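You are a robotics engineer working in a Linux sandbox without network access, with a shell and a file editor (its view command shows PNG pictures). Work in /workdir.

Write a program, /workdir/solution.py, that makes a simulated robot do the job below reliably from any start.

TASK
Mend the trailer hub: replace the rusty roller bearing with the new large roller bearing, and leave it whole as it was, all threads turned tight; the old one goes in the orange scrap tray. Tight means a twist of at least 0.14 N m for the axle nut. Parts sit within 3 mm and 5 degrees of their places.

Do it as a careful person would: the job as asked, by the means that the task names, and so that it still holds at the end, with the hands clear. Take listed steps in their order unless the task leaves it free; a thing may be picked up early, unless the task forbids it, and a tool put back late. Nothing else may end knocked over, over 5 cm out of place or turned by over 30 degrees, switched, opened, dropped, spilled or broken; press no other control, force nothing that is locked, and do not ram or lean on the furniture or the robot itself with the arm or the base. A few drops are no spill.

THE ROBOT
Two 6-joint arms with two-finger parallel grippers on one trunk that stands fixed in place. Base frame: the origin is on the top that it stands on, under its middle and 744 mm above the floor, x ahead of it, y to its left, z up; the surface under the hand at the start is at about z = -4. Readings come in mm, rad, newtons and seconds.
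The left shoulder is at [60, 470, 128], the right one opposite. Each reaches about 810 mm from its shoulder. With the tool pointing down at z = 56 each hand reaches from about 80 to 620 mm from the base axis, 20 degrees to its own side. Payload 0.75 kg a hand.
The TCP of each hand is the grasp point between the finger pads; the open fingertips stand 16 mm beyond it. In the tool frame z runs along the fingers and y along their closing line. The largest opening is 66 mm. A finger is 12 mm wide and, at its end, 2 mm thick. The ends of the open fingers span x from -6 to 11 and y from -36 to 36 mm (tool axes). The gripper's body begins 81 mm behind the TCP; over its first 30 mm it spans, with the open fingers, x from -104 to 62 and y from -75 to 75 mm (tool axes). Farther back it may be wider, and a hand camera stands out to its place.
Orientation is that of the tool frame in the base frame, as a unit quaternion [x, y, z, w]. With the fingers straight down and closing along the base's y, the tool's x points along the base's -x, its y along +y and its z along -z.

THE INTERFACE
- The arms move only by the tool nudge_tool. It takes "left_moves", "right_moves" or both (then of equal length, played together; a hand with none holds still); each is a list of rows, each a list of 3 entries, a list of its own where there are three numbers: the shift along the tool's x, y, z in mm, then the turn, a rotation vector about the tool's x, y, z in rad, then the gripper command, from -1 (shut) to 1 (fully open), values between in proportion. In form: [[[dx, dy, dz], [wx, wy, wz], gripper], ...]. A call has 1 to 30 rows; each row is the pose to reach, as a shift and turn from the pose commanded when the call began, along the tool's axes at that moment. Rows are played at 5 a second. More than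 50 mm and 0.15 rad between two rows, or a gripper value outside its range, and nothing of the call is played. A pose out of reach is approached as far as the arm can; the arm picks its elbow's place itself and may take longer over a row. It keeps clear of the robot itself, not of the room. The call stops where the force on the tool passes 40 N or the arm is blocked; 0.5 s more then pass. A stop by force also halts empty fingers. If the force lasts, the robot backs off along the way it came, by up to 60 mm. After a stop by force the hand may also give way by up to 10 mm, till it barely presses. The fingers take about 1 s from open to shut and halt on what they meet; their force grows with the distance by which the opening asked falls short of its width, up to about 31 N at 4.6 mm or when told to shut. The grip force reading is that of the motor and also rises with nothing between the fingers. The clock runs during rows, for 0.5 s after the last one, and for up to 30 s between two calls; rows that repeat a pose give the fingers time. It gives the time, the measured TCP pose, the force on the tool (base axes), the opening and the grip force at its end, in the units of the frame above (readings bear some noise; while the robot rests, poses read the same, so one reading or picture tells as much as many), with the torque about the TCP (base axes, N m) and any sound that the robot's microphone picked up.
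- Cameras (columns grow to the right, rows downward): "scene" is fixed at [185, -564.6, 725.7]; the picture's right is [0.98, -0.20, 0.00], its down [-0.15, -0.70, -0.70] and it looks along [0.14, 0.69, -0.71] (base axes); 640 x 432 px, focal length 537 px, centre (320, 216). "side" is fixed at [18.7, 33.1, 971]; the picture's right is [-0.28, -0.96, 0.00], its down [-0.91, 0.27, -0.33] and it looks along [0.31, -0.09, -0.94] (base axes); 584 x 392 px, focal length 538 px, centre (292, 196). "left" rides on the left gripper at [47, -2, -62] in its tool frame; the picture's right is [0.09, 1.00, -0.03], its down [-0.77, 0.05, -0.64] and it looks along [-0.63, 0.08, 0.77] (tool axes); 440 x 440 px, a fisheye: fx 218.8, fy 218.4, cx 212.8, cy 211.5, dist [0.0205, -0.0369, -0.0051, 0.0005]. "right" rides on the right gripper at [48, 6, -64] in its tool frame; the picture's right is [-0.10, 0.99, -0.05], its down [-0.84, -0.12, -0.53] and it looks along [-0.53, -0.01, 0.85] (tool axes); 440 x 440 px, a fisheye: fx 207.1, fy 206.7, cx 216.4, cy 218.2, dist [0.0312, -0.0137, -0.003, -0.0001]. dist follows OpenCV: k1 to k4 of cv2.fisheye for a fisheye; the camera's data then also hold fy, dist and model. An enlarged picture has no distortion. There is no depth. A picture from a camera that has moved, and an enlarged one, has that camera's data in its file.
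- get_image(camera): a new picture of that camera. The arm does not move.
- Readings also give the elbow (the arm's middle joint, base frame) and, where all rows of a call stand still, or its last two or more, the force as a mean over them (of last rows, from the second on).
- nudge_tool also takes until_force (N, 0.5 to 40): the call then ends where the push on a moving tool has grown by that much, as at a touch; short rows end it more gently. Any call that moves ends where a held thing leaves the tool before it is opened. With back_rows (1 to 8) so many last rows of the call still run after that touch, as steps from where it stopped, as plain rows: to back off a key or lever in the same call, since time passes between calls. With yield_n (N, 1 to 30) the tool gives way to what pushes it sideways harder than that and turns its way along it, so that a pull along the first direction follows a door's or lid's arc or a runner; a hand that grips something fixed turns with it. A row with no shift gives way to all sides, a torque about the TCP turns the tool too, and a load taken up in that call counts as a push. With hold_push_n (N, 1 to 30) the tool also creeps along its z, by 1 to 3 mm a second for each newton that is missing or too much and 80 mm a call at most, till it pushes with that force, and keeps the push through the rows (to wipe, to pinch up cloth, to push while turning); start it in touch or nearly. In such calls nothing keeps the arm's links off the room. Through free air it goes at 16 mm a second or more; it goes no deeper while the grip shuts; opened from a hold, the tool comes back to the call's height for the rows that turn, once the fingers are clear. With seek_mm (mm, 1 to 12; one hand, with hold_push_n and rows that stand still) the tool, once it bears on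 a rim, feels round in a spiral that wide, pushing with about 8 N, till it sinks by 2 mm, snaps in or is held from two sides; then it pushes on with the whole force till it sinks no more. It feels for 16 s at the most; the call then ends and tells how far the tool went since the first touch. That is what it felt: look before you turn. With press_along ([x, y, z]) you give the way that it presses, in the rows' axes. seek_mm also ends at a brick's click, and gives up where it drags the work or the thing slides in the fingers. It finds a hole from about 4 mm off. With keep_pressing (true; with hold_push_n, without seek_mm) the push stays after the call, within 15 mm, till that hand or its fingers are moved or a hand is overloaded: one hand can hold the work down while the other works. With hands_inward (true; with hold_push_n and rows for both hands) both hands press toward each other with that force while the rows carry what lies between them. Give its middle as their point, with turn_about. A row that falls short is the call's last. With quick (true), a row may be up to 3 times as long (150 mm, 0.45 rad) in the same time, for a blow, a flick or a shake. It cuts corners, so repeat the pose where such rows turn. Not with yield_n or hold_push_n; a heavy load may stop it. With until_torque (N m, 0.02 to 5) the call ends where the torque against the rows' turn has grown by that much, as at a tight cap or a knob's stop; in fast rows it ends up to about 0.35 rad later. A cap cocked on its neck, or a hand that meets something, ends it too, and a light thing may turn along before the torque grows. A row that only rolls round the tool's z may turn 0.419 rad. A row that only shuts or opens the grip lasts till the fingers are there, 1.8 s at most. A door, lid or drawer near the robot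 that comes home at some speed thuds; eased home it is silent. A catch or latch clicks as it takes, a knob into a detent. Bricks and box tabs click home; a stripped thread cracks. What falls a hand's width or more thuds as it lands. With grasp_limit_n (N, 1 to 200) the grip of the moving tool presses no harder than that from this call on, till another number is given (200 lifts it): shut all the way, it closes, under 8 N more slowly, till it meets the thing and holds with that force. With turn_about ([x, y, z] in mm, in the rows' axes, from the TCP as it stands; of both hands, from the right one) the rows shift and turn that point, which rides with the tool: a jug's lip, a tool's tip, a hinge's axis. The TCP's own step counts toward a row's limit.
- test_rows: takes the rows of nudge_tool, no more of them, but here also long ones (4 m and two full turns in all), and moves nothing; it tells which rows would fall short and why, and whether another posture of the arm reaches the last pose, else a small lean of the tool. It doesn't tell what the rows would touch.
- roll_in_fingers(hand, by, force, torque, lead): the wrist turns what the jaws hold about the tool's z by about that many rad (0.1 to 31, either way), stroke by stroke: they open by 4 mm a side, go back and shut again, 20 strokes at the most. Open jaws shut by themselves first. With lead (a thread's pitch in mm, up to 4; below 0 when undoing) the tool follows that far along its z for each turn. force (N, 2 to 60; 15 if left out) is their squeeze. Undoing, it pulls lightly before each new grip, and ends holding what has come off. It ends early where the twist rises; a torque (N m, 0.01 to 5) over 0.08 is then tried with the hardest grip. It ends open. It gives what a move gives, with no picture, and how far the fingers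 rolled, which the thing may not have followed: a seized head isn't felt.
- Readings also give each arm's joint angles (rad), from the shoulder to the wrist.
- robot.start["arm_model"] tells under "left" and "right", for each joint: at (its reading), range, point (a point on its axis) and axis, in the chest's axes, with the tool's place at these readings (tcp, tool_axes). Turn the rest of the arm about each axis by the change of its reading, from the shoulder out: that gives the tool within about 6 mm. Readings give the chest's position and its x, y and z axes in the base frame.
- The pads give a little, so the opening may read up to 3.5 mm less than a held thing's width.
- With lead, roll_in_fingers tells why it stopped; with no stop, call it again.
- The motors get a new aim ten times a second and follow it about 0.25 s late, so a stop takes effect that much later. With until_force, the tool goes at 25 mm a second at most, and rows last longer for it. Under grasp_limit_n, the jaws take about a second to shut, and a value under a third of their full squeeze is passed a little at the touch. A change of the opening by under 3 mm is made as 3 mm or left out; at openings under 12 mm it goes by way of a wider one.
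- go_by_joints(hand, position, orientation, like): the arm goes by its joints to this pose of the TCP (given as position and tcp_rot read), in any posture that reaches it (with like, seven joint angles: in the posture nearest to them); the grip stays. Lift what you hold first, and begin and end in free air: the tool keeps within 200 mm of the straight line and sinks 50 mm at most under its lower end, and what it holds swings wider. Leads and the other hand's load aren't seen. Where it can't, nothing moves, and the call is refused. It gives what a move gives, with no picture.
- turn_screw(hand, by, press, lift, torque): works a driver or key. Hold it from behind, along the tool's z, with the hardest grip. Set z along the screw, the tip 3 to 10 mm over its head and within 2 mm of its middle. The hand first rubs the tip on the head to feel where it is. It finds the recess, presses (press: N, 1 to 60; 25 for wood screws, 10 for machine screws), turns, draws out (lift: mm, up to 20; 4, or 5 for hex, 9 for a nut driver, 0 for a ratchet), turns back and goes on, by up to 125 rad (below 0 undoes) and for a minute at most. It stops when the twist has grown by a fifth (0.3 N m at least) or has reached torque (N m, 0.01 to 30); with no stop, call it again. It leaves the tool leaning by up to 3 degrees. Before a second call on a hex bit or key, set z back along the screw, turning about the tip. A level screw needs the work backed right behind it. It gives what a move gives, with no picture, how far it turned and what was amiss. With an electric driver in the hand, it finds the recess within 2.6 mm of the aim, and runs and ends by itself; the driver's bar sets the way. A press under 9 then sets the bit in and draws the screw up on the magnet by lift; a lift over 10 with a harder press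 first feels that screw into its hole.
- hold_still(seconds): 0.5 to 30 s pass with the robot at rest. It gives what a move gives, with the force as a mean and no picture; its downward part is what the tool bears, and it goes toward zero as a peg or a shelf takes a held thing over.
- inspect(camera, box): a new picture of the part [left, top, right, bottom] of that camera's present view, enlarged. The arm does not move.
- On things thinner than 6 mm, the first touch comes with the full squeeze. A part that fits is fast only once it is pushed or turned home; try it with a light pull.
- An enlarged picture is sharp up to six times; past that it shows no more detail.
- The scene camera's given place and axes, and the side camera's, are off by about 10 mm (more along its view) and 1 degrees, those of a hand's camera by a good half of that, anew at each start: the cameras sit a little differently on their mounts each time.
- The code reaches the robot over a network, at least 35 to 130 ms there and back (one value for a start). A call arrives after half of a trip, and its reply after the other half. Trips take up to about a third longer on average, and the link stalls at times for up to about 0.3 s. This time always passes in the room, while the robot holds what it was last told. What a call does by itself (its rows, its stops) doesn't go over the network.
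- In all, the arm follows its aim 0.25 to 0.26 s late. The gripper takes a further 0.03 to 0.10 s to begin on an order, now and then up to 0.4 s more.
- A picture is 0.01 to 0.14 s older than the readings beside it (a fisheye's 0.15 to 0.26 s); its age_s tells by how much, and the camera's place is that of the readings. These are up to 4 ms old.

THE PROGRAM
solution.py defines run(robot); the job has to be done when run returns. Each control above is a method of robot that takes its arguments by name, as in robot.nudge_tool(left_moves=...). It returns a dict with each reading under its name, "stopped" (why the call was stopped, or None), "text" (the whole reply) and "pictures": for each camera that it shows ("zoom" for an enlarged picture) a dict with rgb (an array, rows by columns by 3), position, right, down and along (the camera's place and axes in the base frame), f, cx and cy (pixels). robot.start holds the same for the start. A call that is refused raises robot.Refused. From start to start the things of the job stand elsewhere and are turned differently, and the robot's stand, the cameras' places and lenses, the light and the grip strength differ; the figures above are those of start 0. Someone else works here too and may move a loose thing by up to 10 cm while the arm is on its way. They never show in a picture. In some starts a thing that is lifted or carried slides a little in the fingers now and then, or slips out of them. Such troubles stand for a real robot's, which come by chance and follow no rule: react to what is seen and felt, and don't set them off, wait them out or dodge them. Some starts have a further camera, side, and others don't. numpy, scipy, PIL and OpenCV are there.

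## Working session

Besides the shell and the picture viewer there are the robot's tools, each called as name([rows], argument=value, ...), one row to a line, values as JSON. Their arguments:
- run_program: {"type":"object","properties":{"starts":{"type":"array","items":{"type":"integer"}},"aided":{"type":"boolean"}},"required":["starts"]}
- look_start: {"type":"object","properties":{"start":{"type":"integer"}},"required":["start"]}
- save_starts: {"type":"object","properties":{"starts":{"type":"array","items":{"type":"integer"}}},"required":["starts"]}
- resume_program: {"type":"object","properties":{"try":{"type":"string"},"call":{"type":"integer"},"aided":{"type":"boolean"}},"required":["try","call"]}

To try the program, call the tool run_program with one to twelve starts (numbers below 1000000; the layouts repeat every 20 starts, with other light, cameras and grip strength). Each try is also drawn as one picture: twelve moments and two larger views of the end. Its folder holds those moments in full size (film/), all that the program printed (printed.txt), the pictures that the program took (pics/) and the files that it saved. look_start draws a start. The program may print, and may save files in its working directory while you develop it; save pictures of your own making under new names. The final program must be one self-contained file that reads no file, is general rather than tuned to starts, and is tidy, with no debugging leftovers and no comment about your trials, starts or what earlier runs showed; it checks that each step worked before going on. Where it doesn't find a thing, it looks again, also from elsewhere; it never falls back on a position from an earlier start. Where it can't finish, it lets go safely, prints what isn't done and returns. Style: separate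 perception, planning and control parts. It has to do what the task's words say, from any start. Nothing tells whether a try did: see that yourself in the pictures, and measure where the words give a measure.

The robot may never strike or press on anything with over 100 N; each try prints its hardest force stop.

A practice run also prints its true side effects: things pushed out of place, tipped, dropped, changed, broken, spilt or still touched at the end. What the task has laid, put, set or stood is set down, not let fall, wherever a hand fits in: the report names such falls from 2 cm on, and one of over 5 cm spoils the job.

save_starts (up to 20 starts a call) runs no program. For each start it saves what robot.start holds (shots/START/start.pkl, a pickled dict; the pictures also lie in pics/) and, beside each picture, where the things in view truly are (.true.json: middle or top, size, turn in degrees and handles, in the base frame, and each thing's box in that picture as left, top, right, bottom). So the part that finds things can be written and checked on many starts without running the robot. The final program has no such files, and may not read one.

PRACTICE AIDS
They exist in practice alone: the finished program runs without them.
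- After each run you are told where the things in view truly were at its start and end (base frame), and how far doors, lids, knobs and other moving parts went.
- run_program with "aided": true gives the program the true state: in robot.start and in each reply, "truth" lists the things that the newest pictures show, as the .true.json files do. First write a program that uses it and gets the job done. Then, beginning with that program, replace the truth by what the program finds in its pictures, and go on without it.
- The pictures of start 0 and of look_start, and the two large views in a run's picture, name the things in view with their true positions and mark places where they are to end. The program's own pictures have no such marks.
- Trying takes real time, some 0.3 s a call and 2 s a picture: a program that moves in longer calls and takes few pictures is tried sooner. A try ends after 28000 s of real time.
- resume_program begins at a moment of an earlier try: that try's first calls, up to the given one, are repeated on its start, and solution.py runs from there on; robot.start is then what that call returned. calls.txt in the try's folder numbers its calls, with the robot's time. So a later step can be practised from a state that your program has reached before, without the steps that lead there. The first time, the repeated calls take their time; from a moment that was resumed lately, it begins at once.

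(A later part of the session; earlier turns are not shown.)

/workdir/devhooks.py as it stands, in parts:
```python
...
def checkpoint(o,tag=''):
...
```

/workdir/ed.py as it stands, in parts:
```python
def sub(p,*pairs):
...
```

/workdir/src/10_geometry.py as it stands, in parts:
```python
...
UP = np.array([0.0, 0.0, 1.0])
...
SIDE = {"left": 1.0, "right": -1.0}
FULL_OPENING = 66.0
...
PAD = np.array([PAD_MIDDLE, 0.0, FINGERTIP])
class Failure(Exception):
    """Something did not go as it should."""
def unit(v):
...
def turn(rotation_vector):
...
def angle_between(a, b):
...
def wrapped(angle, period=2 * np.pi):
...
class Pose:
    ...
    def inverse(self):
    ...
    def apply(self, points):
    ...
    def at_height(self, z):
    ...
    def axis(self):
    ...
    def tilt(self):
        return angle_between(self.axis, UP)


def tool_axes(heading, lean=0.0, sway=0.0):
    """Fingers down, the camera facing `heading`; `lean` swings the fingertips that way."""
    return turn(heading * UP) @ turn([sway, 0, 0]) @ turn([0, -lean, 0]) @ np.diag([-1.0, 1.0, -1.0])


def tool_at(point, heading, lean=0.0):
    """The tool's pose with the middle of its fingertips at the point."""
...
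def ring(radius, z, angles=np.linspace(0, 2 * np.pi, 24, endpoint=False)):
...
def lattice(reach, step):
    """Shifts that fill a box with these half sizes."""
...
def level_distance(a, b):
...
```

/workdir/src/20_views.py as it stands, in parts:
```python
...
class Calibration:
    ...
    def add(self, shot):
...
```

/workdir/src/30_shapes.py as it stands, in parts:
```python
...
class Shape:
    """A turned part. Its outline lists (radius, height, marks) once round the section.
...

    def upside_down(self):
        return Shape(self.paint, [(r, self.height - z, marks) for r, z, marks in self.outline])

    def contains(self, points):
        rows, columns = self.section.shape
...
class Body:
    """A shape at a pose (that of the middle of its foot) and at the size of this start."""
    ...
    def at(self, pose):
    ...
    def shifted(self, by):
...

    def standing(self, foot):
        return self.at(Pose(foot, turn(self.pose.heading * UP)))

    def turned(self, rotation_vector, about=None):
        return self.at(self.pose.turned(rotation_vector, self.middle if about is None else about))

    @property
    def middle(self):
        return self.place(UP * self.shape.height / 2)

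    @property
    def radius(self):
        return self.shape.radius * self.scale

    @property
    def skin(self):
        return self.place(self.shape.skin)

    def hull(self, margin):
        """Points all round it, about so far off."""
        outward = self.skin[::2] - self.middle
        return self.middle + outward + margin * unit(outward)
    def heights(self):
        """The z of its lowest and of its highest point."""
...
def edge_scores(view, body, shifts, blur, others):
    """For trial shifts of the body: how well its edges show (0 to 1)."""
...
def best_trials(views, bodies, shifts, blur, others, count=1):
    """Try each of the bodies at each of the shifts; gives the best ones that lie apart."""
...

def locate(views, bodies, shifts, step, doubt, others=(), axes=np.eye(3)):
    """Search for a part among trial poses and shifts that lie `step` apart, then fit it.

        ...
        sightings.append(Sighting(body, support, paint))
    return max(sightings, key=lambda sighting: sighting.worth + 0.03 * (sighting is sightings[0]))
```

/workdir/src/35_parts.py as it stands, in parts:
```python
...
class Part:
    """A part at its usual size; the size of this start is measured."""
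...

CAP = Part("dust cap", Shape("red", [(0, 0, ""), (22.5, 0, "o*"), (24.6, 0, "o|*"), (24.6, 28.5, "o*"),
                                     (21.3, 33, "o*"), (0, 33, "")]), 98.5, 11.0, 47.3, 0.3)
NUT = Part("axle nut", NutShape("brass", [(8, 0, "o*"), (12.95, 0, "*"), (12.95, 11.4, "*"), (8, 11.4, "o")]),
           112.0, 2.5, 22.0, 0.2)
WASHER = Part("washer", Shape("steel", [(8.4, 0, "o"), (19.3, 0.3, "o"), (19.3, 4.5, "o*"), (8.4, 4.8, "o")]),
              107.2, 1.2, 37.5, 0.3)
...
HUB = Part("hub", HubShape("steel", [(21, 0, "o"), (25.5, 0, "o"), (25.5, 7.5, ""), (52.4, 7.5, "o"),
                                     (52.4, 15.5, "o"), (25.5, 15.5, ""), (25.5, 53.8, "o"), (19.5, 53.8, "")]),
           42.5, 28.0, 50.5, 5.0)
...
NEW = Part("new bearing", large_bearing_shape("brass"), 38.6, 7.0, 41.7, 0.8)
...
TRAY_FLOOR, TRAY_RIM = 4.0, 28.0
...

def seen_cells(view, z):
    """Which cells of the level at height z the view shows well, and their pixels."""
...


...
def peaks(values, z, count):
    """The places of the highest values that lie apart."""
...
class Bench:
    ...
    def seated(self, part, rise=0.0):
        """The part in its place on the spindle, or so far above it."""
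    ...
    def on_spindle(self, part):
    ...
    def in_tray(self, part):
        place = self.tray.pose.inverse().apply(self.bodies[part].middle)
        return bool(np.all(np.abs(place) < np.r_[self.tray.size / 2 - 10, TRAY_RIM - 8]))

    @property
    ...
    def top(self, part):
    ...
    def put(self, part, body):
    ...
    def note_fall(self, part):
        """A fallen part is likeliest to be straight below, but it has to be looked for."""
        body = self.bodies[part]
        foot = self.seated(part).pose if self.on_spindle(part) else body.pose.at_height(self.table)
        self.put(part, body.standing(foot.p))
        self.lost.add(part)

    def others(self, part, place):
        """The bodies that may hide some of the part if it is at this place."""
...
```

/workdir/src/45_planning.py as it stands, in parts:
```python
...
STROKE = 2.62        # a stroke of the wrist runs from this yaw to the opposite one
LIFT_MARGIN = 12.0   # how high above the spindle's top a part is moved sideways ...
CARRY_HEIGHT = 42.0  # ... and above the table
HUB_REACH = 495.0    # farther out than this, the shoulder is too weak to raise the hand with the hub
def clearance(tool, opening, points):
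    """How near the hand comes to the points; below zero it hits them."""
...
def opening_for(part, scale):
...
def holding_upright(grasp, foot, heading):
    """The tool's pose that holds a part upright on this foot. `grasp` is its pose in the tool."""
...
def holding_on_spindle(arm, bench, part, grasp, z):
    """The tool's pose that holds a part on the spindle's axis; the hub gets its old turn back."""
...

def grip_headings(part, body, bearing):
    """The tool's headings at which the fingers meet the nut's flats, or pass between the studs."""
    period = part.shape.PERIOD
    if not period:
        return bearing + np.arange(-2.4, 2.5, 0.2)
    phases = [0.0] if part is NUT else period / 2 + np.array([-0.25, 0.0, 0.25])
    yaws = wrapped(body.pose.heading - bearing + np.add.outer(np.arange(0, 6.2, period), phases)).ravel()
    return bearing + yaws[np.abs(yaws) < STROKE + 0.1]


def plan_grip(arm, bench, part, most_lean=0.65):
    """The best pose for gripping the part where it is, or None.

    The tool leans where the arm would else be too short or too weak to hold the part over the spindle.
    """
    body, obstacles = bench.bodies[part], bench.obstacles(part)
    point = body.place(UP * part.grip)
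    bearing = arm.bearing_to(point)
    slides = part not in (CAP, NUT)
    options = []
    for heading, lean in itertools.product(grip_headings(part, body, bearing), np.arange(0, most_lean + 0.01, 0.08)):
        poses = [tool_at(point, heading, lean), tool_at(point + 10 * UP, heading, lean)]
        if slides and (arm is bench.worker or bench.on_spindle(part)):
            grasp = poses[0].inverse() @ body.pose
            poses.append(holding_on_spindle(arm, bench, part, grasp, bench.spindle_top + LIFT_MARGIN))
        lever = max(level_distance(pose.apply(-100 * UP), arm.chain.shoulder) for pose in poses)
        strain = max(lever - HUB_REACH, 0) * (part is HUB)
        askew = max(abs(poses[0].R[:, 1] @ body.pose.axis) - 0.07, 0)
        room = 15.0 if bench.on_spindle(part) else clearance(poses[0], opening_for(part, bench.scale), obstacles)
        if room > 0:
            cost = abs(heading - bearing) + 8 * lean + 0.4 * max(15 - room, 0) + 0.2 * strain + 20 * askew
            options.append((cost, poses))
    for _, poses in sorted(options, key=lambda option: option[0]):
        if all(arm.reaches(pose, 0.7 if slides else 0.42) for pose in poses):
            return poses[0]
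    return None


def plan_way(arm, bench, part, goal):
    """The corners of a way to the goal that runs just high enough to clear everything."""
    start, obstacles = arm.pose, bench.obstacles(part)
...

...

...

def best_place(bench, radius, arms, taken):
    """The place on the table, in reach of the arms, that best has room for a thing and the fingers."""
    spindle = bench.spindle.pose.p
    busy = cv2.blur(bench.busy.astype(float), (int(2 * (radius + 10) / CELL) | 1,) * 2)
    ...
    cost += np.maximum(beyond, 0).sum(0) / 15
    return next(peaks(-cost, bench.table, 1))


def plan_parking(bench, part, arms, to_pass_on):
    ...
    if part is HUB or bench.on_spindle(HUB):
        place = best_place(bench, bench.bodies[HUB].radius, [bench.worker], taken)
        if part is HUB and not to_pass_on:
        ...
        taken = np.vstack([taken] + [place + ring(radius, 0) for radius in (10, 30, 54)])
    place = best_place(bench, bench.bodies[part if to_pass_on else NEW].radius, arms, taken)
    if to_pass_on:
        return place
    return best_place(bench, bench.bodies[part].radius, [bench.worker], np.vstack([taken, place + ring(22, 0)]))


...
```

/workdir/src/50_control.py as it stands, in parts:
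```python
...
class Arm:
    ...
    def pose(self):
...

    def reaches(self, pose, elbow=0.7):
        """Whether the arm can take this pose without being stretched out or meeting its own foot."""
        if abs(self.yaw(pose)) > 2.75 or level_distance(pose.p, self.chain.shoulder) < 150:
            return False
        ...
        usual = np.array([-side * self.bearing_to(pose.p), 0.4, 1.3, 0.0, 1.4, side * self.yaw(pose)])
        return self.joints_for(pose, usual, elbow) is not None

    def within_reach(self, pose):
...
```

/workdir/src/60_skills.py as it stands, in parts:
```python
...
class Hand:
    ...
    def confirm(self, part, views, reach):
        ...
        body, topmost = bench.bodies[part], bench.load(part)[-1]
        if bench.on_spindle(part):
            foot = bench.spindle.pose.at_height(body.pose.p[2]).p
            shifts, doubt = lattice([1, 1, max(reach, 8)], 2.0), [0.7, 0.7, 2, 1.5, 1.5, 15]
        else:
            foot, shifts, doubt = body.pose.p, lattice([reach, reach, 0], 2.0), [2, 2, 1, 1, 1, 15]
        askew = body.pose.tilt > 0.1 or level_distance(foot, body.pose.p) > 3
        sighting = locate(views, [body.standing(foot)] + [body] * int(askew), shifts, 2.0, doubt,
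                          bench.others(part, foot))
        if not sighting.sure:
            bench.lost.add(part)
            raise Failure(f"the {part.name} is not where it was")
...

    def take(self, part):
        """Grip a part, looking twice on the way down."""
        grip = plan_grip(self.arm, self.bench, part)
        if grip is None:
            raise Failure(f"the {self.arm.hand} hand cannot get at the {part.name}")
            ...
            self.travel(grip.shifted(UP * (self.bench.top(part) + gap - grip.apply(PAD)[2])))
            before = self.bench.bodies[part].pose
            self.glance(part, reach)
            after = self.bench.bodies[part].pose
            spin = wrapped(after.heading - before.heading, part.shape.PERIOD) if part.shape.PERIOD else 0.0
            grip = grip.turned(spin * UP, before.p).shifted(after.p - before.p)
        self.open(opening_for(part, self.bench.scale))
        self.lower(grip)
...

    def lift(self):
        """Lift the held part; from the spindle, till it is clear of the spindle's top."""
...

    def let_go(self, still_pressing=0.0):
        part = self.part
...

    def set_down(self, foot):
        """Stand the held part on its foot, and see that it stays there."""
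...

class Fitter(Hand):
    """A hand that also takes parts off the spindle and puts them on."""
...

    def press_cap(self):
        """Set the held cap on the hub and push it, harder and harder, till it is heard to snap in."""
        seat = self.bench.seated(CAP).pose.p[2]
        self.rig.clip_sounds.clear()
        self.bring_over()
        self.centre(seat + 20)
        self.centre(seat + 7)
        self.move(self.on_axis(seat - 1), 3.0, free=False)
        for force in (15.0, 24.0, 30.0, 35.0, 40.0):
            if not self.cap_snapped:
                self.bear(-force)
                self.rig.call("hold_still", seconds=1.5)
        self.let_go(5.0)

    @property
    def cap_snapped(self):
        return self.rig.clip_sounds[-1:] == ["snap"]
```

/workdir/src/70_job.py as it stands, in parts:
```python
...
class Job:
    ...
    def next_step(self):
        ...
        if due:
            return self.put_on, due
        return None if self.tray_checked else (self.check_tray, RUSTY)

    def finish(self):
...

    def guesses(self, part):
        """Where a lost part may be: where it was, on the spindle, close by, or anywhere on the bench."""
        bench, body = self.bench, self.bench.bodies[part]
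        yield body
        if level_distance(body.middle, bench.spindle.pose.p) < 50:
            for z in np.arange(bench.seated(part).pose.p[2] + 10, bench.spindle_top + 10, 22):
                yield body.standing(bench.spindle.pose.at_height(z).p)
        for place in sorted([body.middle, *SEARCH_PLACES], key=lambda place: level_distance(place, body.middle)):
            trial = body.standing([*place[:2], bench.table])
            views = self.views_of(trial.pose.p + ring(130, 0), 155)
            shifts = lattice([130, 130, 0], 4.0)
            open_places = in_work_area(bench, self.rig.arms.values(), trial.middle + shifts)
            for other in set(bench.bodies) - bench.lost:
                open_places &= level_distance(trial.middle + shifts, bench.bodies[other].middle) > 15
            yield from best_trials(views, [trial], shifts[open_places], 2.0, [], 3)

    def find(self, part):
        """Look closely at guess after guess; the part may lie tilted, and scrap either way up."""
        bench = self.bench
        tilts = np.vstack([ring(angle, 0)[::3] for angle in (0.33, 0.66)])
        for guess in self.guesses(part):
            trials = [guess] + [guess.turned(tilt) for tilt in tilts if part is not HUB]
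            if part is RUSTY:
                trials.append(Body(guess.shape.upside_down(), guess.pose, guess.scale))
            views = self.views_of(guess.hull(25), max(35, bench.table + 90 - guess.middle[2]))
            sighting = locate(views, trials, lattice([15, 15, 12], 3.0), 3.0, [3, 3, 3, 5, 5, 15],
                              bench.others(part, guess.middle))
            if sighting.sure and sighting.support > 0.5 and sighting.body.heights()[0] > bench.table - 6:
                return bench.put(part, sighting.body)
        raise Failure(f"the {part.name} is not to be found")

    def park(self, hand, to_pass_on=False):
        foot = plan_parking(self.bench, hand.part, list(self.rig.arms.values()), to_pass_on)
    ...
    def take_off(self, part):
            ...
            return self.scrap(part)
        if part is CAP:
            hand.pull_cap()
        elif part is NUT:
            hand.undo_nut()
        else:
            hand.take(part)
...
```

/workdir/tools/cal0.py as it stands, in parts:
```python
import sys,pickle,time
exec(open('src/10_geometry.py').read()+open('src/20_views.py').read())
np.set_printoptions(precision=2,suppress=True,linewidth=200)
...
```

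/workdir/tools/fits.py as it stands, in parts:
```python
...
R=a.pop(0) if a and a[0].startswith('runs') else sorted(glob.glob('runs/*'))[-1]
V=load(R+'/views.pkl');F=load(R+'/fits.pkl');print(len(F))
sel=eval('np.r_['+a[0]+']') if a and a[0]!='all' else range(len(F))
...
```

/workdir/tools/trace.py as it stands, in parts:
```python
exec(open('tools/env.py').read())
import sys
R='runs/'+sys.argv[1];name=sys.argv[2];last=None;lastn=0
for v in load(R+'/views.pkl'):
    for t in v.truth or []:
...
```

View /workdir/view/a.png

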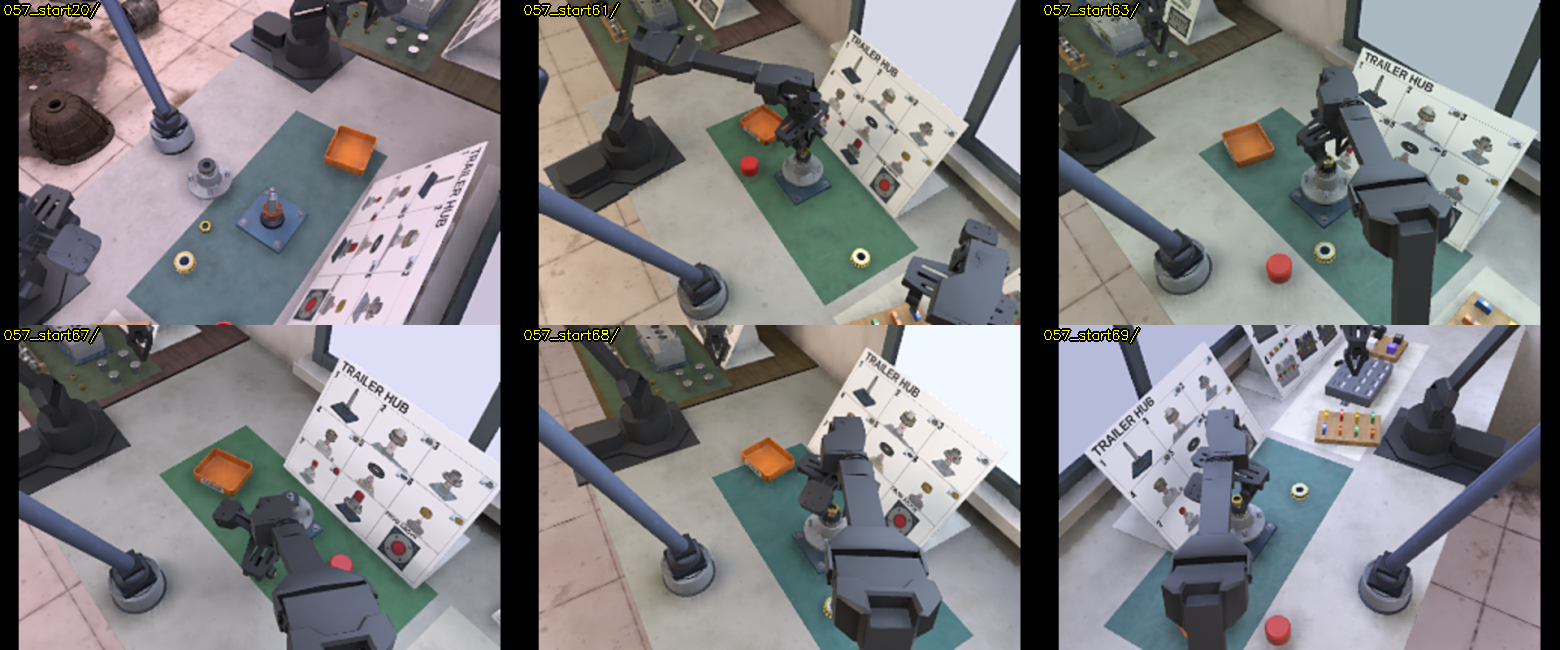

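```bash
cd /workdir && cp -r src src_bak_057 && cat > /tmp/m.py <<'E'
exec(open('tools/env.py').read())
R='runs/057_start20';V=load(R+'/views.pkl');F=load(R+'/fits.pkl')
views=[V[j] for j in F[13][0]];b=F[13][1][0];print(b.scale)
def shp(a,c,z,zi=30,ri=22.5): return Shape("red",[(ri,0,"o*"),(24.6,0,"o|*"),(24.6,28.5,"o*"),(21.3,33,"o*"),(0,33,""),(0,z,""),(a,z,"o"),(c,z,"o"),(c,zi,""),(21,zi,""),(ri,28,"")])
base=Shape("red",[(22.5,0,"o*"),(24.6,0,"o|*"),(24.6,28.5,"o*"),(21.3,33,"o*"),(0,33,""),(0,28,""),(22.5,28,"")])
u=Body(base,b.pose,b.scale).turned([np.pi,0,0]).shifted(-4*UP)
s=locate(views,[u],lattice([4,4,6],2),2,[3,3,3,5,5,15]);u=s.body
for r in np.arange(21,24,0.25):
    sh=Shape("red",[(r,0,"o"),(r+.1,0,""),(r,.1,"")]);print(r,[round(float(edge_scores(v,Body(sh,u.pose,u.scale),np.zeros((1,3)),0.2,[])[0]),2) for v in views],end='; ')
best=[]
for r in np.arange(4,13,0.25):
  for z in np.arange(14,33,0.5):
    sh=Shape("red",[(r,z,"o"),(r+.1,z,""),(r,z+.1,"")]);best.append((sum(edge_scores(v,Body(sh,u.pose,u.scale),np.zeros((1,3)),0.2,[])[0] for v in views),r,z))
print(np.round(sorted(best)[::-1][:10],2).tolist())
sheet([overlay(v,[u]) for v in views],size=420)
E
python3 /tmp/m.py
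```

```text
1.0270914798351125
   SEE#0 spindle c=[ 448.8 -252.5] z=-7.3 h=-146 t=179.3 d=[ 0.   0.1 -0.7] sup=0.97 paint=0.98  0.2s
21.0 [0.47, 0.46]; 21.25 [0.53, 0.46]; 21.5 [0.58, 0.43]; 21.75 [0.63, 0.45]; 22.0 [0.65, 0.59]; 22.25 [0.69, 0.7]; 22.5 [0.71, 0.72]; 22.75 [0.6, 0.63]; 23.0 [0.34, 0.39]; 23.25 [0.16, 0.15]; 23.5 [0.07, 0.13]; 23.75 [0.14, 0.23]; [[1.29, 6.5, 26.0], [1.29, 8.5, 25.5], [1.27, 8.5, 26.0], [1.24, 6.5, 25.5], [1.23, 8.75, 26.0], [1.22, 8.75, 25.5], [1.16, 6.25, 25.5], [1.16, 6.5, 26.5], [1.15, 8.5, 25.0], [1.14, 4.75, 28.5]]
```

View /workdir/view/a.png

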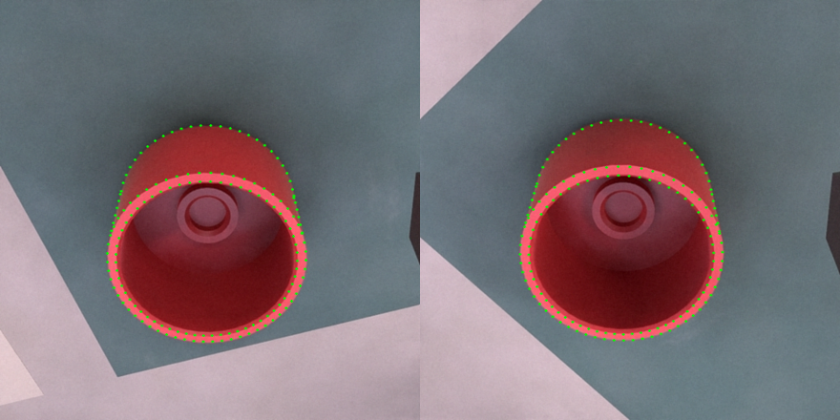

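```bash
cd /workdir && cat ed.py; cat > /tmp/e.py <<'E'
from ed import sub
sub('30_shapes.py',
'''    def upside_down(self):
        return Shape(self.paint, [(r, self.height - z, marks) for r, z, marks in self.outline])

''','',
'''    def standing(self, foot):
        return self.at(Pose(foot, turn(self.pose.heading * UP)))

    def turned(self, rotation_vector, about=None):
        return self.at(self.pose.turned(rotation_vector, self.middle if about is None else about))
''','''    def turned(self, rotation_vector, about=None):
        return self.at(self.pose.turned(rotation_vector, self.middle if about is None else about))

    def settled(self, ground):
        """The body at rest on this point: on its foot, its side or its head, whichever is nearest."""
        body = self.turned(unit(np.cross(self.pose.axis, UP)) * wrapped(self.pose.tilt, np.pi / 2))
        return body.shifted(ground - body.ground)

    @property
    def fallen(self):
        return self.pose.tilt > np.pi / 4

    @property
    def ground(self):
        """The point under its middle on which it would rest."""
        on_its_side = abs(self.pose.tilt - np.pi / 2) < np.pi / 4
        return self.middle - UP * (self.radius if on_its_side else self.shape.height * self.scale / 2)
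''')
sub('35_parts.py',
'''CAP = Part("dust cap", Shape("red", [(0, 0, ""), (22.5, 0, "o*"), (24.6, 0, "o|*"), (24.6, 28.5, "o*"),
                                     (21.3, 33, "o*"), (0, 33, "")]), 98.5, 11.0, 47.3, 0.3)
''','''CAP = Part("dust cap", Shape("red", [(22.5, 0, "o*"), (24.6, 0, "o|*"), (24.6, 28.5, "o*"), (21.3, 33, "o*"),
                                     (0, 33, ""), (0, 26, ""), (6.5, 26, "o"), (8.5, 26, "o"), (22.5, 28, "")]),
           98.5, 11.0, 47.3, 0.3)
''',
'''        place = self.tray.pose.inverse().apply(self.bodies[part].middle)
        return bool(np.all(np.abs(place) < np.r_[self.tray.size / 2 - 10, TRAY_RIM - 8]))
''','''        place = self.tray.pose.inverse().apply(self.bodies[part].ground)
        return bool(np.all(np.abs(place) < np.r_[self.tray.size / 2 - 10, 12]))
''',
'''        foot = self.seated(part).pose if self.on_spindle(part) else body.pose.at_height(self.table)
        self.put(part, body.standing(foot.p))
''','''        ground = self.seated(part).ground if self.on_spindle(part) else np.r_[body.middle[:2], self.table]
        self.put(part, body.settled(ground))
''')
E
PYTHONPATH=. python3 /tmp/e.py; grep -n "standing\|\.pose\.p\b" src/[467]*.py | grep -v "spindle.pose.p\|arm.pose.p\|tray.pose.p"
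```

```text
def sub(p,*pairs):
    p='/workdir/src/'+p;s=open(p).read()
    for a,b in zip(pairs[::2],pairs[1::2]):
        if isinstance(a,tuple):
            i=s.index(a[0]);j=s.index(a[1],i+1) if a[1] else len(s);s=s[:i]+b+s[j:]
        else:
            assert s.count(a)==1,(s.count(a),a);s=s.replace(a,b)
    open(p,'w').write(s)
src/60_skills.py:78:            foot = bench.spindle.pose.at_height(body.pose.p[2]).p
src/60_skills.py:81:            foot, shifts, doubt = body.pose.p, lattice([reach, reach, 0], 2.0), [2, 2, 1, 1, 1, 15]
src/60_skills.py:82:        askew = body.pose.tilt > 0.1 or level_distance(foot, body.pose.p) > 3
src/60_skills.py:83:        sighting = locate(views, [body.standing(foot)] + [body] * int(askew), shifts, 2.0, doubt,
src/60_skills.py:159:        foot = self.bench.bodies[self.part].pose.p + CARRY_HEIGHT * UP
src/60_skills.py:185:        self.bench.put(part, self.bench.bodies[part].standing(foot))
src/60_skills.py:219:        seat = bench.seated(part).pose.p[2]
src/60_skills.py:292:        start = self.bench.seated(NUT, THREAD_LENGTH * self.bench.scale).pose.p[2]
src/60_skills.py:348:        seat = self.bench.seated(CAP).pose.p[2]
src/70_job.py:111:            for z in np.arange(bench.seated(part).pose.p[2] + 10, bench.spindle_top + 10, 22):
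src/70_job.py:112:                yield body.standing(bench.spindle.pose.at_height(z).p)
src/70_job.py:114:            trial = body.standing([*place[:2], bench.table])
src/70_job.py:115:            views = self.views_of(trial.pose.p + ring(130, 0), 155)
src/70_job.py:147:        if self.hand_for(self.bench.bodies[part].pose.p) is not hand and not plan_grip(hand.arm, self.bench, part, 0.0):
```

```bash
cd /workdir && diff -r src_bak_057 src
```

```text
diff -r src_bak_057/30_shapes.py src/30_shapes.py
31,33d30
<     def upside_down(self):
<         return Shape(self.paint, [(r, self.height - z, marks) for r, z, marks in self.outline])
< 
120,122d116
<     def standing(self, foot):
<         return self.at(Pose(foot, turn(self.pose.heading * UP)))
< 
124a119,133
> 
>     def settled(self, ground):
>         """The body at rest on this point: on its foot, its side or its head, whichever is nearest."""
>         body = self.turned(unit(np.cross(self.pose.axis, UP)) * wrapped(self.pose.tilt, np.pi / 2))
>         return body.shifted(ground - body.ground)
> 
>     @property
>     def fallen(self):
>         return self.pose.tilt > np.pi / 4
> 
>     @property
>     def ground(self):
>         """The point under its middle on which it would rest."""
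>         on_its_side = abs(self.pose.tilt - np.pi / 2) < np.pi / 4
>         return self.middle - UP * (self.radius if on_its_side else self.shape.height * self.scale / 2)
diff -r src_bak_057/35_parts.py src/35_parts.py
22,23c22,24
< CAP = Part("dust cap", Shape("red", [(0, 0, ""), (22.5, 0, "o*"), (24.6, 0, "o|*"), (24.6, 28.5, "o*"),
<                                      (21.3, 33, "o*"), (0, 33, "")]), 98.5, 11.0, 47.3, 0.3)
---
> CAP = Part("dust cap", Shape("red", [(22.5, 0, "o*"), (24.6, 0, "o|*"), (24.6, 28.5, "o*"), (21.3, 33, "o*"),
>                                      (0, 33, ""), (0, 26, ""), (6.5, 26, "o"), (8.5, 26, "o"), (22.5, 28, "")]),
>            98.5, 11.0, 47.3, 0.3)
192,193c193,194
<         place = self.tray.pose.inverse().apply(self.bodies[part].middle)
<         return bool(np.all(np.abs(place) < np.r_[self.tray.size / 2 - 10, TRAY_RIM - 8]))
---
>         place = self.tray.pose.inverse().apply(self.bodies[part].ground)
>         return bool(np.all(np.abs(place) < np.r_[self.tray.size / 2 - 10, 12]))
218,219c219,220
<         foot = self.seated(part).pose if self.on_spindle(part) else body.pose.at_height(self.table)
<         self.put(part, body.standing(foot.p))
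---
>         ground = self.seated(part).ground if self.on_spindle(part) else np.r_[body.middle[:2], self.table]
>         self.put(part, body.settled(ground))
```

```bash
cd /workdir && cat > /tmp/e.py <<'E'
from ed import sub
sub('30_shapes.py',
'''    @property
    def ground(self):
        """The point under its middle on which it would rest."""
        on_its_side = abs(self.pose.tilt - np.pi / 2) < np.pi / 4
        return self.middle - UP * (self.radius if on_its_side else self.shape.height * self.scale / 2)
''','''    @property
    def on_its_side(self):
        return abs(self.pose.tilt - np.pi / 2) < np.pi / 4

    @property
    def ground(self):
        """The point under its middle on which it would rest."""
        return self.middle - UP * (self.radius if self.on_its_side else self.shape.height * self.scale / 2)
''')
sub('45_planning.py',
'''LIFT_MARGIN = 12.0 ''','''SWING = 0.7          # how far the tool can lean with its fingertips at the table
LIFT_MARGIN = 12.0 ''',
('def grip_headings','def plan_way'),'''def grip_headings(part, body, bearing):
    """The tool's headings at which the fingers close across the part's axis, on flats and between studs."""
    period = part.shape.PERIOD
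    if body.on_its_side:
        headings = np.arctan2(*body.pose.axis[1::-1]) + np.array([0.0, np.pi])
    elif period:
        phases = [0.0] if part is NUT else period / 2 + np.array([-0.25, 0.0, 0.25])
        headings = body.pose.heading + np.add.outer(np.arange(0, 6.2, period), phases).ravel()
    else:
        headings = bearing + np.arange(-2.4, 2.5, 0.2)
    yaws = wrapped(headings - bearing)
    return bearing + yaws[np.abs(yaws) < STROKE + 0.1]


def plan_grip(arm, bench, part, leans=np.arange(0, SWING, 0.08), least_room=0.0):
    """The best pose for gripping the part where it is, or None.

    The tool leans where the arm would else be too short or too weak to hold the part over the spindle.
    """
    body, obstacles = bench.bodies[part], bench.obstacles(part)
    point = body.middle - 4 * UP if body.fallen else body.place(UP * part.grip)
    bearing = arm.bearing_to(point)
    slides = part not in (CAP, NUT) and not body.fallen
    options = []
    for heading, lean in itertools.product(grip_headings(part, body, bearing), leans):
        poses = [tool_at(point, heading, lean), tool_at(point + 10 * UP, heading, lean)]
        if slides and (arm is bench.worker or bench.on_spindle(part)):
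            grasp = poses[0].inverse() @ body.pose
            poses.append(holding_on_spindle(arm, bench, part, grasp, bench.spindle_top + LIFT_MARGIN))
        lever = max(level_distance(pose.apply(-100 * UP), arm.chain.shoulder) for pose in poses)
        strain = max(lever - HUB_REACH, 0) * (part is HUB)
        askew = max(abs(poses[0].R[:, 1] @ body.pose.axis) - 0.07, 0)
        from_its_foot = body.on_its_side and poses[0].axis @ body.pose.axis > 0.3
        room = 15.0 if bench.on_spindle(part) else clearance(poses[0], opening_for(part, bench.scale), obstacles)
        if room > least_room and not from_its_foot:
            cost = abs(heading - bearing) + 8 * abs(lean) + 0.4 * max(15 - room, 0) + 0.2 * strain + 20 * askew
            options.append((cost, poses))
    for _, poses in sorted(options, key=lambda option: option[0]):
        if all(arm.reaches(pose, 0.7 if slides else 0.42) for pose in poses):
            return poses[0]
    return None


''',
'''def best_place(bench, radius, arms, taken):
    """The place on the table, in reach of the arms, that best has room for a thing and the fingers."""
''','''def free_places(bench, radius, arms, taken):
    """Places on the table, in reach of the arms, with room for a thing and the fingers; the best first."""
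''',
'''    return next(peaks(-cost, bench.table, 1))
''','''    return peaks(-cost, bench.table, 16)
''',
'''place = best_place(bench, bench.bodies[HUB].radius, [bench.worker], taken)''','''place = next(free_places(bench, bench.bodies[HUB].radius, [bench.worker], taken))''',
'''place = best_place(bench, bench.bodies[part if to_pass_on else NEW].radius, arms, taken)''','''place = next(free_places(bench, bench.bodies[part if to_pass_on else NEW].radius, arms, taken))''',
'''    return best_place(bench, bench.bodies[part].radius, [bench.worker], np.vstack([taken, place + ring(22, 0)]))
''','''    taken = np.vstack([taken, place + ring(22, 0)])
    return next(free_places(bench, bench.bodies[part].radius, [bench.worker], taken))


def plan_leaning_release(arm, bench, part, grasp, lean):
    """The pose, with this lean, that sets the held part down where the tool has most room to lean either way."""
    body, taken = bench.bodies[part], np.vstack([bench.obstacles(part), bench.tray.floor])
    options = []
    for rank, place in enumerate(free_places(bench, body.radius, [arm], taken)):
        for heading in arm.bearing_to(place) + np.arange(-1.8, 1.9, 0.2):
            ends = [tool_at(place + 5 * UP, heading, swing) for swing in (-SWING, SWING)]
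            room = min(clearance(tool, FULL_OPENING, taken) for tool in ends)
            if room > 15 and all(map(arm.reaches, ends)):
                options.append((2 * rank - min(room, 40), tool_at(place, heading, lean)))
    if not options:
        raise Failure(f"there is no room to turn the {part.name} over")
    tool = min(options, key=lambda option: option[0])[1]
    return tool.shifted(UP * (bench.table - body.at(tool @ grasp).heights()[0]))
''')
sub('60_skills.py',
('''        if bench.on_spindle(part):
            foot = bench.spindle.pose.at_height(body.pose.p[2]).p''','''        if not sighting.sure:
            bench.lost.add(part)'''),
'''        if bench.on_spindle(part):
            ground = bench.spindle.pose.at_height(body.ground[2]).p
            shifts, doubt = lattice([1, 1, max(reach, 8)], 2.0), [0.7, 0.7, 2, 1.5, 1.5, 15]
        else:
            ground, shifts, doubt = body.ground, lattice([reach, reach, 0], 2.0), [2, 2, 1, 1, 1, 15]
        settled = body.settled(ground)
        askew = angle_between(settled.pose.axis, body.pose.axis) > 0.1 or level_distance(ground, body.middle) > 3
        sighting = locate(views, [settled] + [body] * int(askew), shifts, 2.0, doubt, bench.others(part, ground))
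''',
'''    def take(self, part):
        """Grip a part, looking twice on the way down."""
        grip = plan_grip(self.arm, self.bench, part)
''','''    def take(self, part, grip=None):
        """Grip a part, looking twice on the way down."""
        grip = grip or plan_grip(self.arm, self.bench, part)
''',
'''            before = self.bench.bodies[part].pose
            self.glance(part, reach)
            after = self.bench.bodies[part].pose
            spin = wrapped(after.heading - before.heading, part.shape.PERIOD) if part.shape.PERIOD else 0.0
            grip = grip.turned(spin * UP, before.p).shifted(after.p - before.p)
''','''            before = self.bench.bodies[part]
            self.glance(part, reach)
            after = self.bench.bodies[part]
            spin = min(grip_headings(part, after, grip.heading) - grip.heading, key=abs)
            grip = grip.turned(spin * UP, before.middle).shifted(after.middle - before.middle)
''',
('    def lift(self):','    def let_go'),'''    @property
    def stance(self):
        """The level ground on which the held part would rest, in the tool's frame."""
        return self.grasp @ self.bench.bodies[self.part].settled(np.zeros(3)).pose.inverse()

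    def lift(self):
        """Lift the held part; from the spindle, till it is clear of the spindle's top."""
        ground = self.bench.bodies[self.part].ground + CARRY_HEIGHT * UP
        if self.bench.on_spindle(self.part):
            ground = self.bench.spindle.pose.at_height(self.bench.spindle_top + LIFT_MARGIN).p
        self.arm.load = self.part.weight
        self.move(holding_upright(self.stance, ground, self.arm.pose.heading), 6.0)

''',
('    def set_down(self, foot):','class Fitter'),'''    def touch_down(self, goal):
        """Lower the held part to where it should rest, a little farther if it doesn't yet, and let go."""
        self.lower(goal.shifted(5 * UP))
        for sink in (1.0, 3.0, 5.0):
            self.move(goal.shifted(-sink * UP), 3.0, free=False)
            body = self.bench.bodies[self.part]
            if body.heights()[0] < body.at(goal @ self.grasp).heights()[0] + 1.0:
                break
        self.let_go()

    def set_down(self, ground):
        """Set the held part on this point, and see that it stays there."""
        part = self.part
        heading = plan_release(self.arm, self.bench, part, self.stance, ground)
        self.travel(holding_upright(self.stance, ground + CARRY_HEIGHT * UP, heading))
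        self.check_grasp()
        self.touch_down(holding_upright(self.stance, ground, heading))
        self.bench.put(part, self.bench.bodies[part].settled(ground))
        self.glance(part, 8)

    def turn_up(self, part):
        """Give a fallen part a quarter turn toward its foot: take it leaning one way, leave it leaning the other.

        From a place with no room for that, it is only moved to a better one.
        """
        grip = plan_grip(self.arm, self.bench, part, (SWING, -SWING), 12.0)
        self.take(part, grip)
        self.lift()
        lean = -grip.lean if grip else self.arm.pose.lean
        goal = plan_leaning_release(self.arm, self.bench, part, self.grasp, lean)
        self.travel(goal.shifted(CARRY_HEIGHT * UP))
        self.touch_down(goal)
        self.bench.note_fall(part)


''')
sub('10_geometry.py',
'''        return angle_between(self.axis, UP)
''','''        return angle_between(self.axis, UP)

    @property
    def lean(self):
        """Of a tool: how far its fingertips are swung the way that it faces."""
        return -np.arcsin(self.R[2, 0])
''')
sub('70_job.py',
('    def guesses(self, part):','    def park'),'''    def guesses(self, part):
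        """Where a lost part may be: where it was, on the spindle, close by, or anywhere on the bench."""
        bench, body = self.bench, self.bench.bodies[part]
        yield body
        if level_distance(body.middle, bench.spindle.pose.p) < 50:
            for z in np.arange(bench.seated(part).pose.p[2] + 10, bench.spindle_top + 10, 22):
                yield body.settled(bench.spindle.pose.at_height(z).p)
        for place in sorted([body.middle, *SEARCH_PLACES], key=lambda place: level_distance(place, body.middle)):
            trial = body.settled(np.r_[place[:2], bench.table])
            views = self.views_of(trial.ground + ring(130, 0), 155)
            shifts = lattice([130, 130, 0], 4.0)
            open_places = in_work_area(bench, self.rig.arms.values(), trial.middle + shifts)
            for other in set(bench.bodies) - bench.lost:
                open_places &= level_distance(trial.middle + shifts, bench.bodies[other].middle) > 15
            yield from best_trials(views, [trial], shifts[open_places], 2.0, [], 3)

    def find(self, part):
        """Look closely at guess after guess."""
        bench = self.bench
        for guess in self.guesses(part):
            views = self.views_of(guess.hull(25), max(35, bench.table + 90 - guess.middle[2]))
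            sightings = [locate(views, trials, lattice([15, 15, 12], 3.0), 3.0, [3, 3, 3, 5, 5, 15],
                                bench.others(part, guess.middle)) for trials in ways_to_lie(part, guess)]
            sighting = likeliest(sightings, 0.05)
            if sighting.sure and sighting.support > 0.5 and sighting.body.heights()[0] > bench.table - 6:
                return bench.put(part, sighting.body)
        raise Failure(f"the {part.name} is not to be found")

    def turn_up(self, part):
        self.use(self.hand_for(self.bench.bodies[part].middle)).turn_up(part)

''',
'''        if due:
            return self.put_on, due
''','''        if due:
            return self.turn_up if bench.bodies[due].fallen else self.put_on, due
''',
'''        if self.hand_for(self.bench.bodies[part].pose.p) is not hand and not plan_grip(hand.arm, self.bench, part, 0.0):
''','''        if self.hand_for(self.bench.bodies[part].ground) is not hand and not plan_grip(hand.arm, self.bench, part, [0]):
''',
'''        if part is CAP:
            hand.pull_cap()
        elif part is NUT:
            hand.undo_nut()
''','''        if part is CAP and self.bench.on_spindle(part):
            hand.pull_cap()
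        elif part is NUT and self.bench.on_spindle(part):
            hand.undo_nut()
''')
sub('30_shapes.py',
'''def locate(views''','''def likeliest(sightings, head_start):
    """The first sighting, unless another is better by so much."""
    return max(sightings, key=lambda sighting: sighting.worth + head_start * (sighting is sightings[0]))


def locate(views''',
'''    return max(sightings, key=lambda sighting: sighting.worth + 0.03 * (sighting is sightings[0]))
''','''    return likeliest(sightings, 0.03)
''')
sub('35_parts.py',
'''def seen_cells''','''def ways_to_lie(part, guess):
    """Lists of trial poses at the guess's place: upright or tilted, on its side, and on its head."""
    upright = guess.at(Pose(guess.ground)) if guess.fallen else guess
    if part is HUB:
        return [[upright]]
    ways = [[upright] + [upright.turned(tilt) for angle in (0.33, 0.66) for tilt in ring(angle, 0)[::3]],
            [upright.turned(tilt).settled(guess.ground) for tilt in ring(np.pi / 2, 0)]]
    if part not in (NUT, WASHER):
        ways.append([upright.turned([np.pi, 0, 0])])
    return ways


def seen_cells''')
E
PYTHONPATH=. python3 /tmp/e.py; cat > /tmp/m.py <<'E'
exec(open('tools/env.py').read())
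print(Pose([0,0,0],tool_axes(1.0,0.5)).lean)
for r in sorted(glob.glob('runs/057*')):
  L=open(r+'/printed.txt').read()
  for part,tag in ((NEW,'put_on new'),(CAP,'put_on dust')):
    n=re.search(r'CHECKPOINT (\d+) '+tag,L)[1];job=load(f'{r}/state_{n}.pkl');b=job.bench;arm=job.hand_for(b.bodies[part].middle).arm
    b.bodies[part]=b.bodies[part].turned([np.pi,0,0])
    t=time.time();g=plan_grip(arm,b,part,(SWING,-SWING),12.0);g2=g or plan_grip(arm,b,part)
    def Q(p):
        s=SIDE[arm.hand];return arm.joints_for(p,np.array([-s*arm.bearing_to(p.p),0.4,1.3,0,1.4,s*arm.yaw(p)]))
    try:
        goal=plan_leaning_release(arm,b,part,g2.inverse()@b.bodies[part].pose,-g.lean if g else 0)
        o=tool_at(goal.apply(PAD),goal.heading,-goal.lean)
        print(r[-2:],part.name[:3],arm.hand[0],'grip',g and (round(g.lean,1),round(arm.yaw(g),1),Q(g)[3:5]),'goal',goal.apply(PAD),round(arm.yaw(goal),1),Q(goal)[3:5],Q(o)[3:5],round(min(clearance(p,66,b.obstacles(part)) for p in (goal,o))),f'{time.time()-t:.0f}s')
    except Failure as f: print(r,f)
print(arm.chain.limits)
E
python3 /tmp/m.py | sed 's/np.float64//g; s/array//g'
```

```text
0.5
20 new r grip ((0.7), (0.0), ([-0.1, -0.2])) goal [ 192.5 -215.    13.2] -1.0 [0.4 1.4] [-1.   0.9] 38 1s
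20 dus r grip ((0.7), (0.0), ([-0.8,  0. ])) goal [ 297.5 -265.    18.8] -0.4 [0.2 1.7] [-1.5  0.4] 58 1s
61 new r grip ((0.7), (0.0), ([ 0.1, -0.1])) goal [ 167.5 -115.    16.5] -0.6 [0.3 1.7] [-1.3  0.5] 44 1s
61 dus l grip ((0.7), (0.0), ([-0.1, -0.1])) goal [187.5  62.5  21.8] -0.2 [-0.1  2. ] [1.4 0.2] 47 1s
62 new r grip ((-0.7), (-1.8), ([0.9, 1.1])) goal [ 297.5 -320.    16.1] -0.0 [-0.1 -0.1] [0.1 1.6] 23 1s
62 dus r grip ((0.7), (0.0), ([-0.1, -0.1])) goal [145.  -75.   21.2] -0.0 [0.1 1.9] [-0.8 -0. ] 25 1s
63 new r grip ((0.7), (0.0), ([-0.1, -0.1])) goal [ 142.5 -227.5   17. ] 1.7 [-0.9  1.1] [0.5 1.3] 24 1s
63 dus r grip ((0.7), (0.0), ([-0.2, -0.1])) goal [160.  -72.5  22.4] -0.0 [-0.1  2. ] [-0.7  0. ] 40 1s
64 new r grip ((0.7), (0.0), ([-0.2,  0. ])) goal [ 157.5 -190.    19.4] -1.0 [0.4 1.5] [-1.   0.9] 36 1s
64 dus l grip ((0.7), (0.0), ([ 0. , -0.1])) goal [107.5 180.   24.8] 0.8 [0.3 1.5] [-1.1  0.8] 29 1s
65 new r grip ((0.7), (-2.4), ([-0.3,  1.7])) goal [ 155.  -265.    17.1] 1.7 [-0.7  1.1] [0.6 1.2] 29 1s
65 dus r grip ((0.7), (0.0), ([ 0. , -0.1])) goal [165.  -70.   22.7] 0.2 [-0.1  1.9] [1.5 0.2] 22 1s
66 new r grip ((0.7), (0.0), ([-0.,  0.])) goal [ 157.5 -152.5   17.5] -0.8 [0.3 1.5] [-1.2  0.7] 32 1s
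66 dus l grip ((0.7), (0.0), ([-0.,  0.])) goal [180.   65.   22.7] -0.0 [-0.  2.] [ 0. -0.] 56 1s
67 new r grip ((0.7), (0.0), ([-0. , -0.2])) goal [  95.  -165.    14.7] 1.8 [-0.9  1. ] [0.5 1.3] 19 1s
67 dus r grip ((0.7), (0.0), ([-0. , -0.1])) goal [147.5 -75.   20. ] -0.2 [0.1 1.9] [-1.7  0.2] 22 1s
68 new r grip ((0.7), (0.0), ([-0. , -0.2])) goal [ 122.5 -250.    19.1] 1.7 [-0.7  1.1] [0.6 1.3] 27 1s
68 dus r grip ((0.7), (0.0), ([-0. , -0.1])) goal [150.  -57.5  24.4] -0.0 [0. 2.] [0.8 0. ] 29 1s
69 new r grip ((0.7), (0.0), ([ 0. , -0.1])) goal [ 160. -220.   16.] -1.0 [0.4 1.4] [-1.   0.9] 53 1s
69 dus l grip ((0.7), (0.0), ([ 0. , -0.1])) goal [105.  180.   21.3] -1.8 [-0.8  1.1] [0.6 1.3] 23 1s
[[-3.1  3.1]
 [-1.8  1.2]
 [ 0.   3.1]
 [-3.1  3.1]
 [-1.8  2.2]
 [-3.1  3.1]]
```

```bash
cd /workdir && cat > /tmp/m.py <<'E'
exec(open('tools/env.py').read())
for r in sorted(glob.glob('runs/05[457]*')):
  try: log=load(r+'/log.pkl')
  except Exception as e: print(r,e);continue
  rows=[(q[4],q[3],n,h[0]) for n,_,_,_,d in log for h,(a,q) in d.items() if n>60]
  m=min(rows);M=max(rows,key=lambda x:abs(x[1]));print(r[5:],f'{m[0]:.2f} {m[1]:.2f} n={m[2]}{m[3]} | {M[0]:.2f} {M[1]:.2f} n={M[2]}',end=' ;; ')
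E
python3 /tmp/m.py
```

```text
054_start0 0.31 0.22 n=393r | 0.73 0.46 n=434 ;; 054_start2 0.90 0.06 n=121r | 1.04 0.07 n=333 ;; 054_start5 0.57 0.62 n=373r | 0.58 0.63 n=375 ;; 054_start6 0.48 0.38 n=386l | 0.68 0.55 n=422 ;; 054_start7 0.82 -0.07 n=540r | 0.83 -0.08 n=539 ;; 054_start9 0.86 0.04 n=406l | 0.93 0.17 n=265 ;; 055_start21 0.80 -0.01 n=397l | 1.02 -0.03 n=266 ;; 055_start22 0.90 0.06 n=442r | 1.14 0.07 n=297 ;; 055_start23 0.78 -0.04 n=140r | 1.26 -0.10 n=306 ;; 055_start24 0.55 0.01 n=252l | 0.79 -0.13 n=300 ;; 055_start28 0.81 0.03 n=426r | 0.96 0.07 n=304 ;; 055_start29 0.63 0.02 n=409l | 0.95 0.17 n=244 ;; 057_start20 0.30 0.21 n=479r | 0.71 0.45 n=519 ;; 057_start61 0.81 -0.01 n=427l | 1.03 -0.03 n=268 ;; 057_start62 0.84 0.06 n=658r | 1.42 0.07 n=402 ;; 057_start63 0.90 -0.06 n=129r | 1.43 -0.10 n=324 ;; 057_start64 0.56 0.10 n=416l | 1.11 0.13 n=344 ;; 057_start65 0.58 0.62 n=393r | 0.58 0.62 n=393 ;; 057_start66 0.85 -0.01 n=223l | 0.91 0.01 n=283 ;; 057_start67 0.57 0.43 n=652r | 0.58 0.44 n=656 ;; 057_start68 0.80 0.03 n=447r | 1.00 0.06 n=274 ;; 057_start69 0.61 0.02 n=403l | 0.94 0.22 n=454 ;; 
```

```bash
cd /workdir && cat > /tmp/e.py <<'E'
from ed import sub
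sub('50_control.py',
'''    def reaches(self, pose, elbow=0.7):
        """Whether the arm can take this pose without being stretched out or meeting its own foot."""
''','''    def reaches(self, pose, elbow=0.7, wrist=0.15):
        """Whether the arm can take this pose clear of its own foot, with elbow and wrist bent by so much."""
''',
'''        return self.joints_for(pose, usual, elbow) is not None
''','''        q = self.joints_for(pose, usual, elbow)
        return q is not None and q[4] > wrist
''')
sub('45_planning.py',
'''        if all(arm.reaches(pose, 0.7 if slides else 0.42) for pose in poses):
''','''        if all(arm.reaches(pose, 0.7 if slides else 0.42, 0.6 if body.fallen else 0.15) for pose in poses):
''',
'''all(map(arm.reaches, ends))''','''all(arm.reaches(tool, wrist=0.8) for tool in ends)''')
sub('60_skills.py',
('    def press_cap(self):','    @property\n    def cap_snapped'),'''    def press_cap(self):
        """Set the held cap on the hub and push it, harder and harder, till it is heard to snap in."""
        seat = self.bench.seated(CAP).pose.p[2]
        self.rig.clip_sounds.clear()
        self.bring_over()
        self.centre(seat + 20)
        self.centre(seat + 7)
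        self.move(self.on_axis(seat - 1), 3.0, free=False)
        if abs(self.arm.pose.lean) > 0.12:  # a leaning hand would slide off
            self.let_go()
            self.take(CAP)
        for force in (15.0, 24.0, 30.0, 35.0, 40.0):
            if not self.cap_snapped:
                self.bear(-force)
                self.rig.call("hold_still", seconds=1.5)
        self.let_go(5.0)

''')
E
PYTHONPATH=. python3 /tmp/e.py; grep -n "  \[67[5-9]\]\|  \[68[01]\]" runs/057_start67/printed.txt | cut -c1-200; python3 - <<'E'
exec(open('tools/env.py').read())
log=load('runs/057_start67/log.pkl')
np.set_printoptions(precision=3)
for n,name,kw,r,d in log:
    if 673<=n<=682: print(n,name,r['right_position'],d['right'][1],d['right'][0]-d['right'][1],r['right_wrist_force'])
E
```

```text
582:  [675] 1154 r nu2 tip=[325.5 -62.5 105.8] ax=[12.6 19.5] y=0.00 F=[ 8 12  9] Tz=-0.03 w=47.3 
583:  [677] 1157 r nu2 tip=[324.3 -64.2 105. ] ax=[12.4 19. ] y=-0.01 F=[12 18 13] Tz=-0.1 w=47.3 
584:  [679] 1160 r nu2 tip=[319.6 -70.  100.5] ax=[11.2 17.5] y=-0.02 F=[13 19 16] Tz=-0.13 w=46.2 {'heard': 'snap'}
585:  [681] 1163 r nu2 tip=[312.3 -83.9  89.6] ax=[ 9.8 14.6] y=-0.00 F=[ -7 -14   9] Tz=0.18 w=29.1 {'stopped': 'the held thing left the tool'}
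673 nudge_tool [327.2, -62.7, 129.2] [ 1.003  0.205  1.705 -0.045  0.794 -0.017] [-0.001 -0.017 -0.023 -0.007  0.036  0.014] [0.1, 0.6, 2.0]
674 nudge_tool [326.7, -62.6, 122.8] [ 1.006  0.211  1.719 -0.052  0.773 -0.009] [-0.003 -0.009 -0.011  0.003  0.013 -0.003] [-3.0, -3.8, 12.4]
675 nudge_tool [325.9, -63.6, 122.7] [ 1.006  0.209  1.721 -0.05   0.778 -0.01 ] [ 0.004  0.001  0.003 -0.001 -0.016  0.006] [8.2, 12.2, 9.2]
676 hold_still [326.0, -63.8, 122.7] [ 1.006  0.209  1.721 -0.051  0.778 -0.01 ] [ 0.002  0.     0.013 -0.004  0.025  0.007] [7.7, 12.2, 9.1]
677 nudge_tool [325.0, -65.3, 121.9] [ 1.007  0.209  1.721 -0.053  0.789 -0.001] [ 0.001  0.     0.013 -0.003  0.014 -0.002] [12.3, 18.4, 13.1]
678 hold_still [324.8, -65.6, 121.7] [ 1.007  0.209  1.72  -0.052  0.791 -0.002] [ 0.001  0.01   0.028 -0.002  0.035 -0.001] [12.6, 18.6, 11.6]
679 nudge_tool [320.9, -70.8, 117.3] [ 1.007  0.21   1.726 -0.049  0.817  0.009] [ 0.001  0.01   0.023 -0.005  0.01  -0.012] [12.8, 18.8, 16.0]
680 hold_still [320.7, -71.1, 116.9] [ 1.007  0.209  1.728 -0.05   0.816  0.01 ] [ 0.002  0.019  0.029 -0.005  0.036 -0.006] [11.1, 18.0, 17.8]
681 nudge_tool [314.3, -83.8, 106.5] [ 1.008  0.209  1.752 -0.059  0.853 -0.001] [ 0.001  0.02   0.004  0.004 -0.002  0.005] [-7.2, -13.9, 9.3]
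682 hold_still [313.0, -90.0, 105.9] [ 1.005  0.202  1.76  -0.065  0.873  0.002] [ 0.003  0.007 -0.007  0.006 -0.02  -0.003] [-12.1, -19.4, 4.2]
```

```bash
cd /workdir && cat > exp.py <<'E'
def experiment(robot,job):
    job.bench.lost.add(CAP)
    job.finish();print('GAVE UP '+str(job.not_done()) if job.not_done() else 'DONE')
    checkpoint(job,'end');job.leave()
E
python3 build.py exp.py runs/057_start20/state_675.pkl
```

```text
1114969 bytes
```

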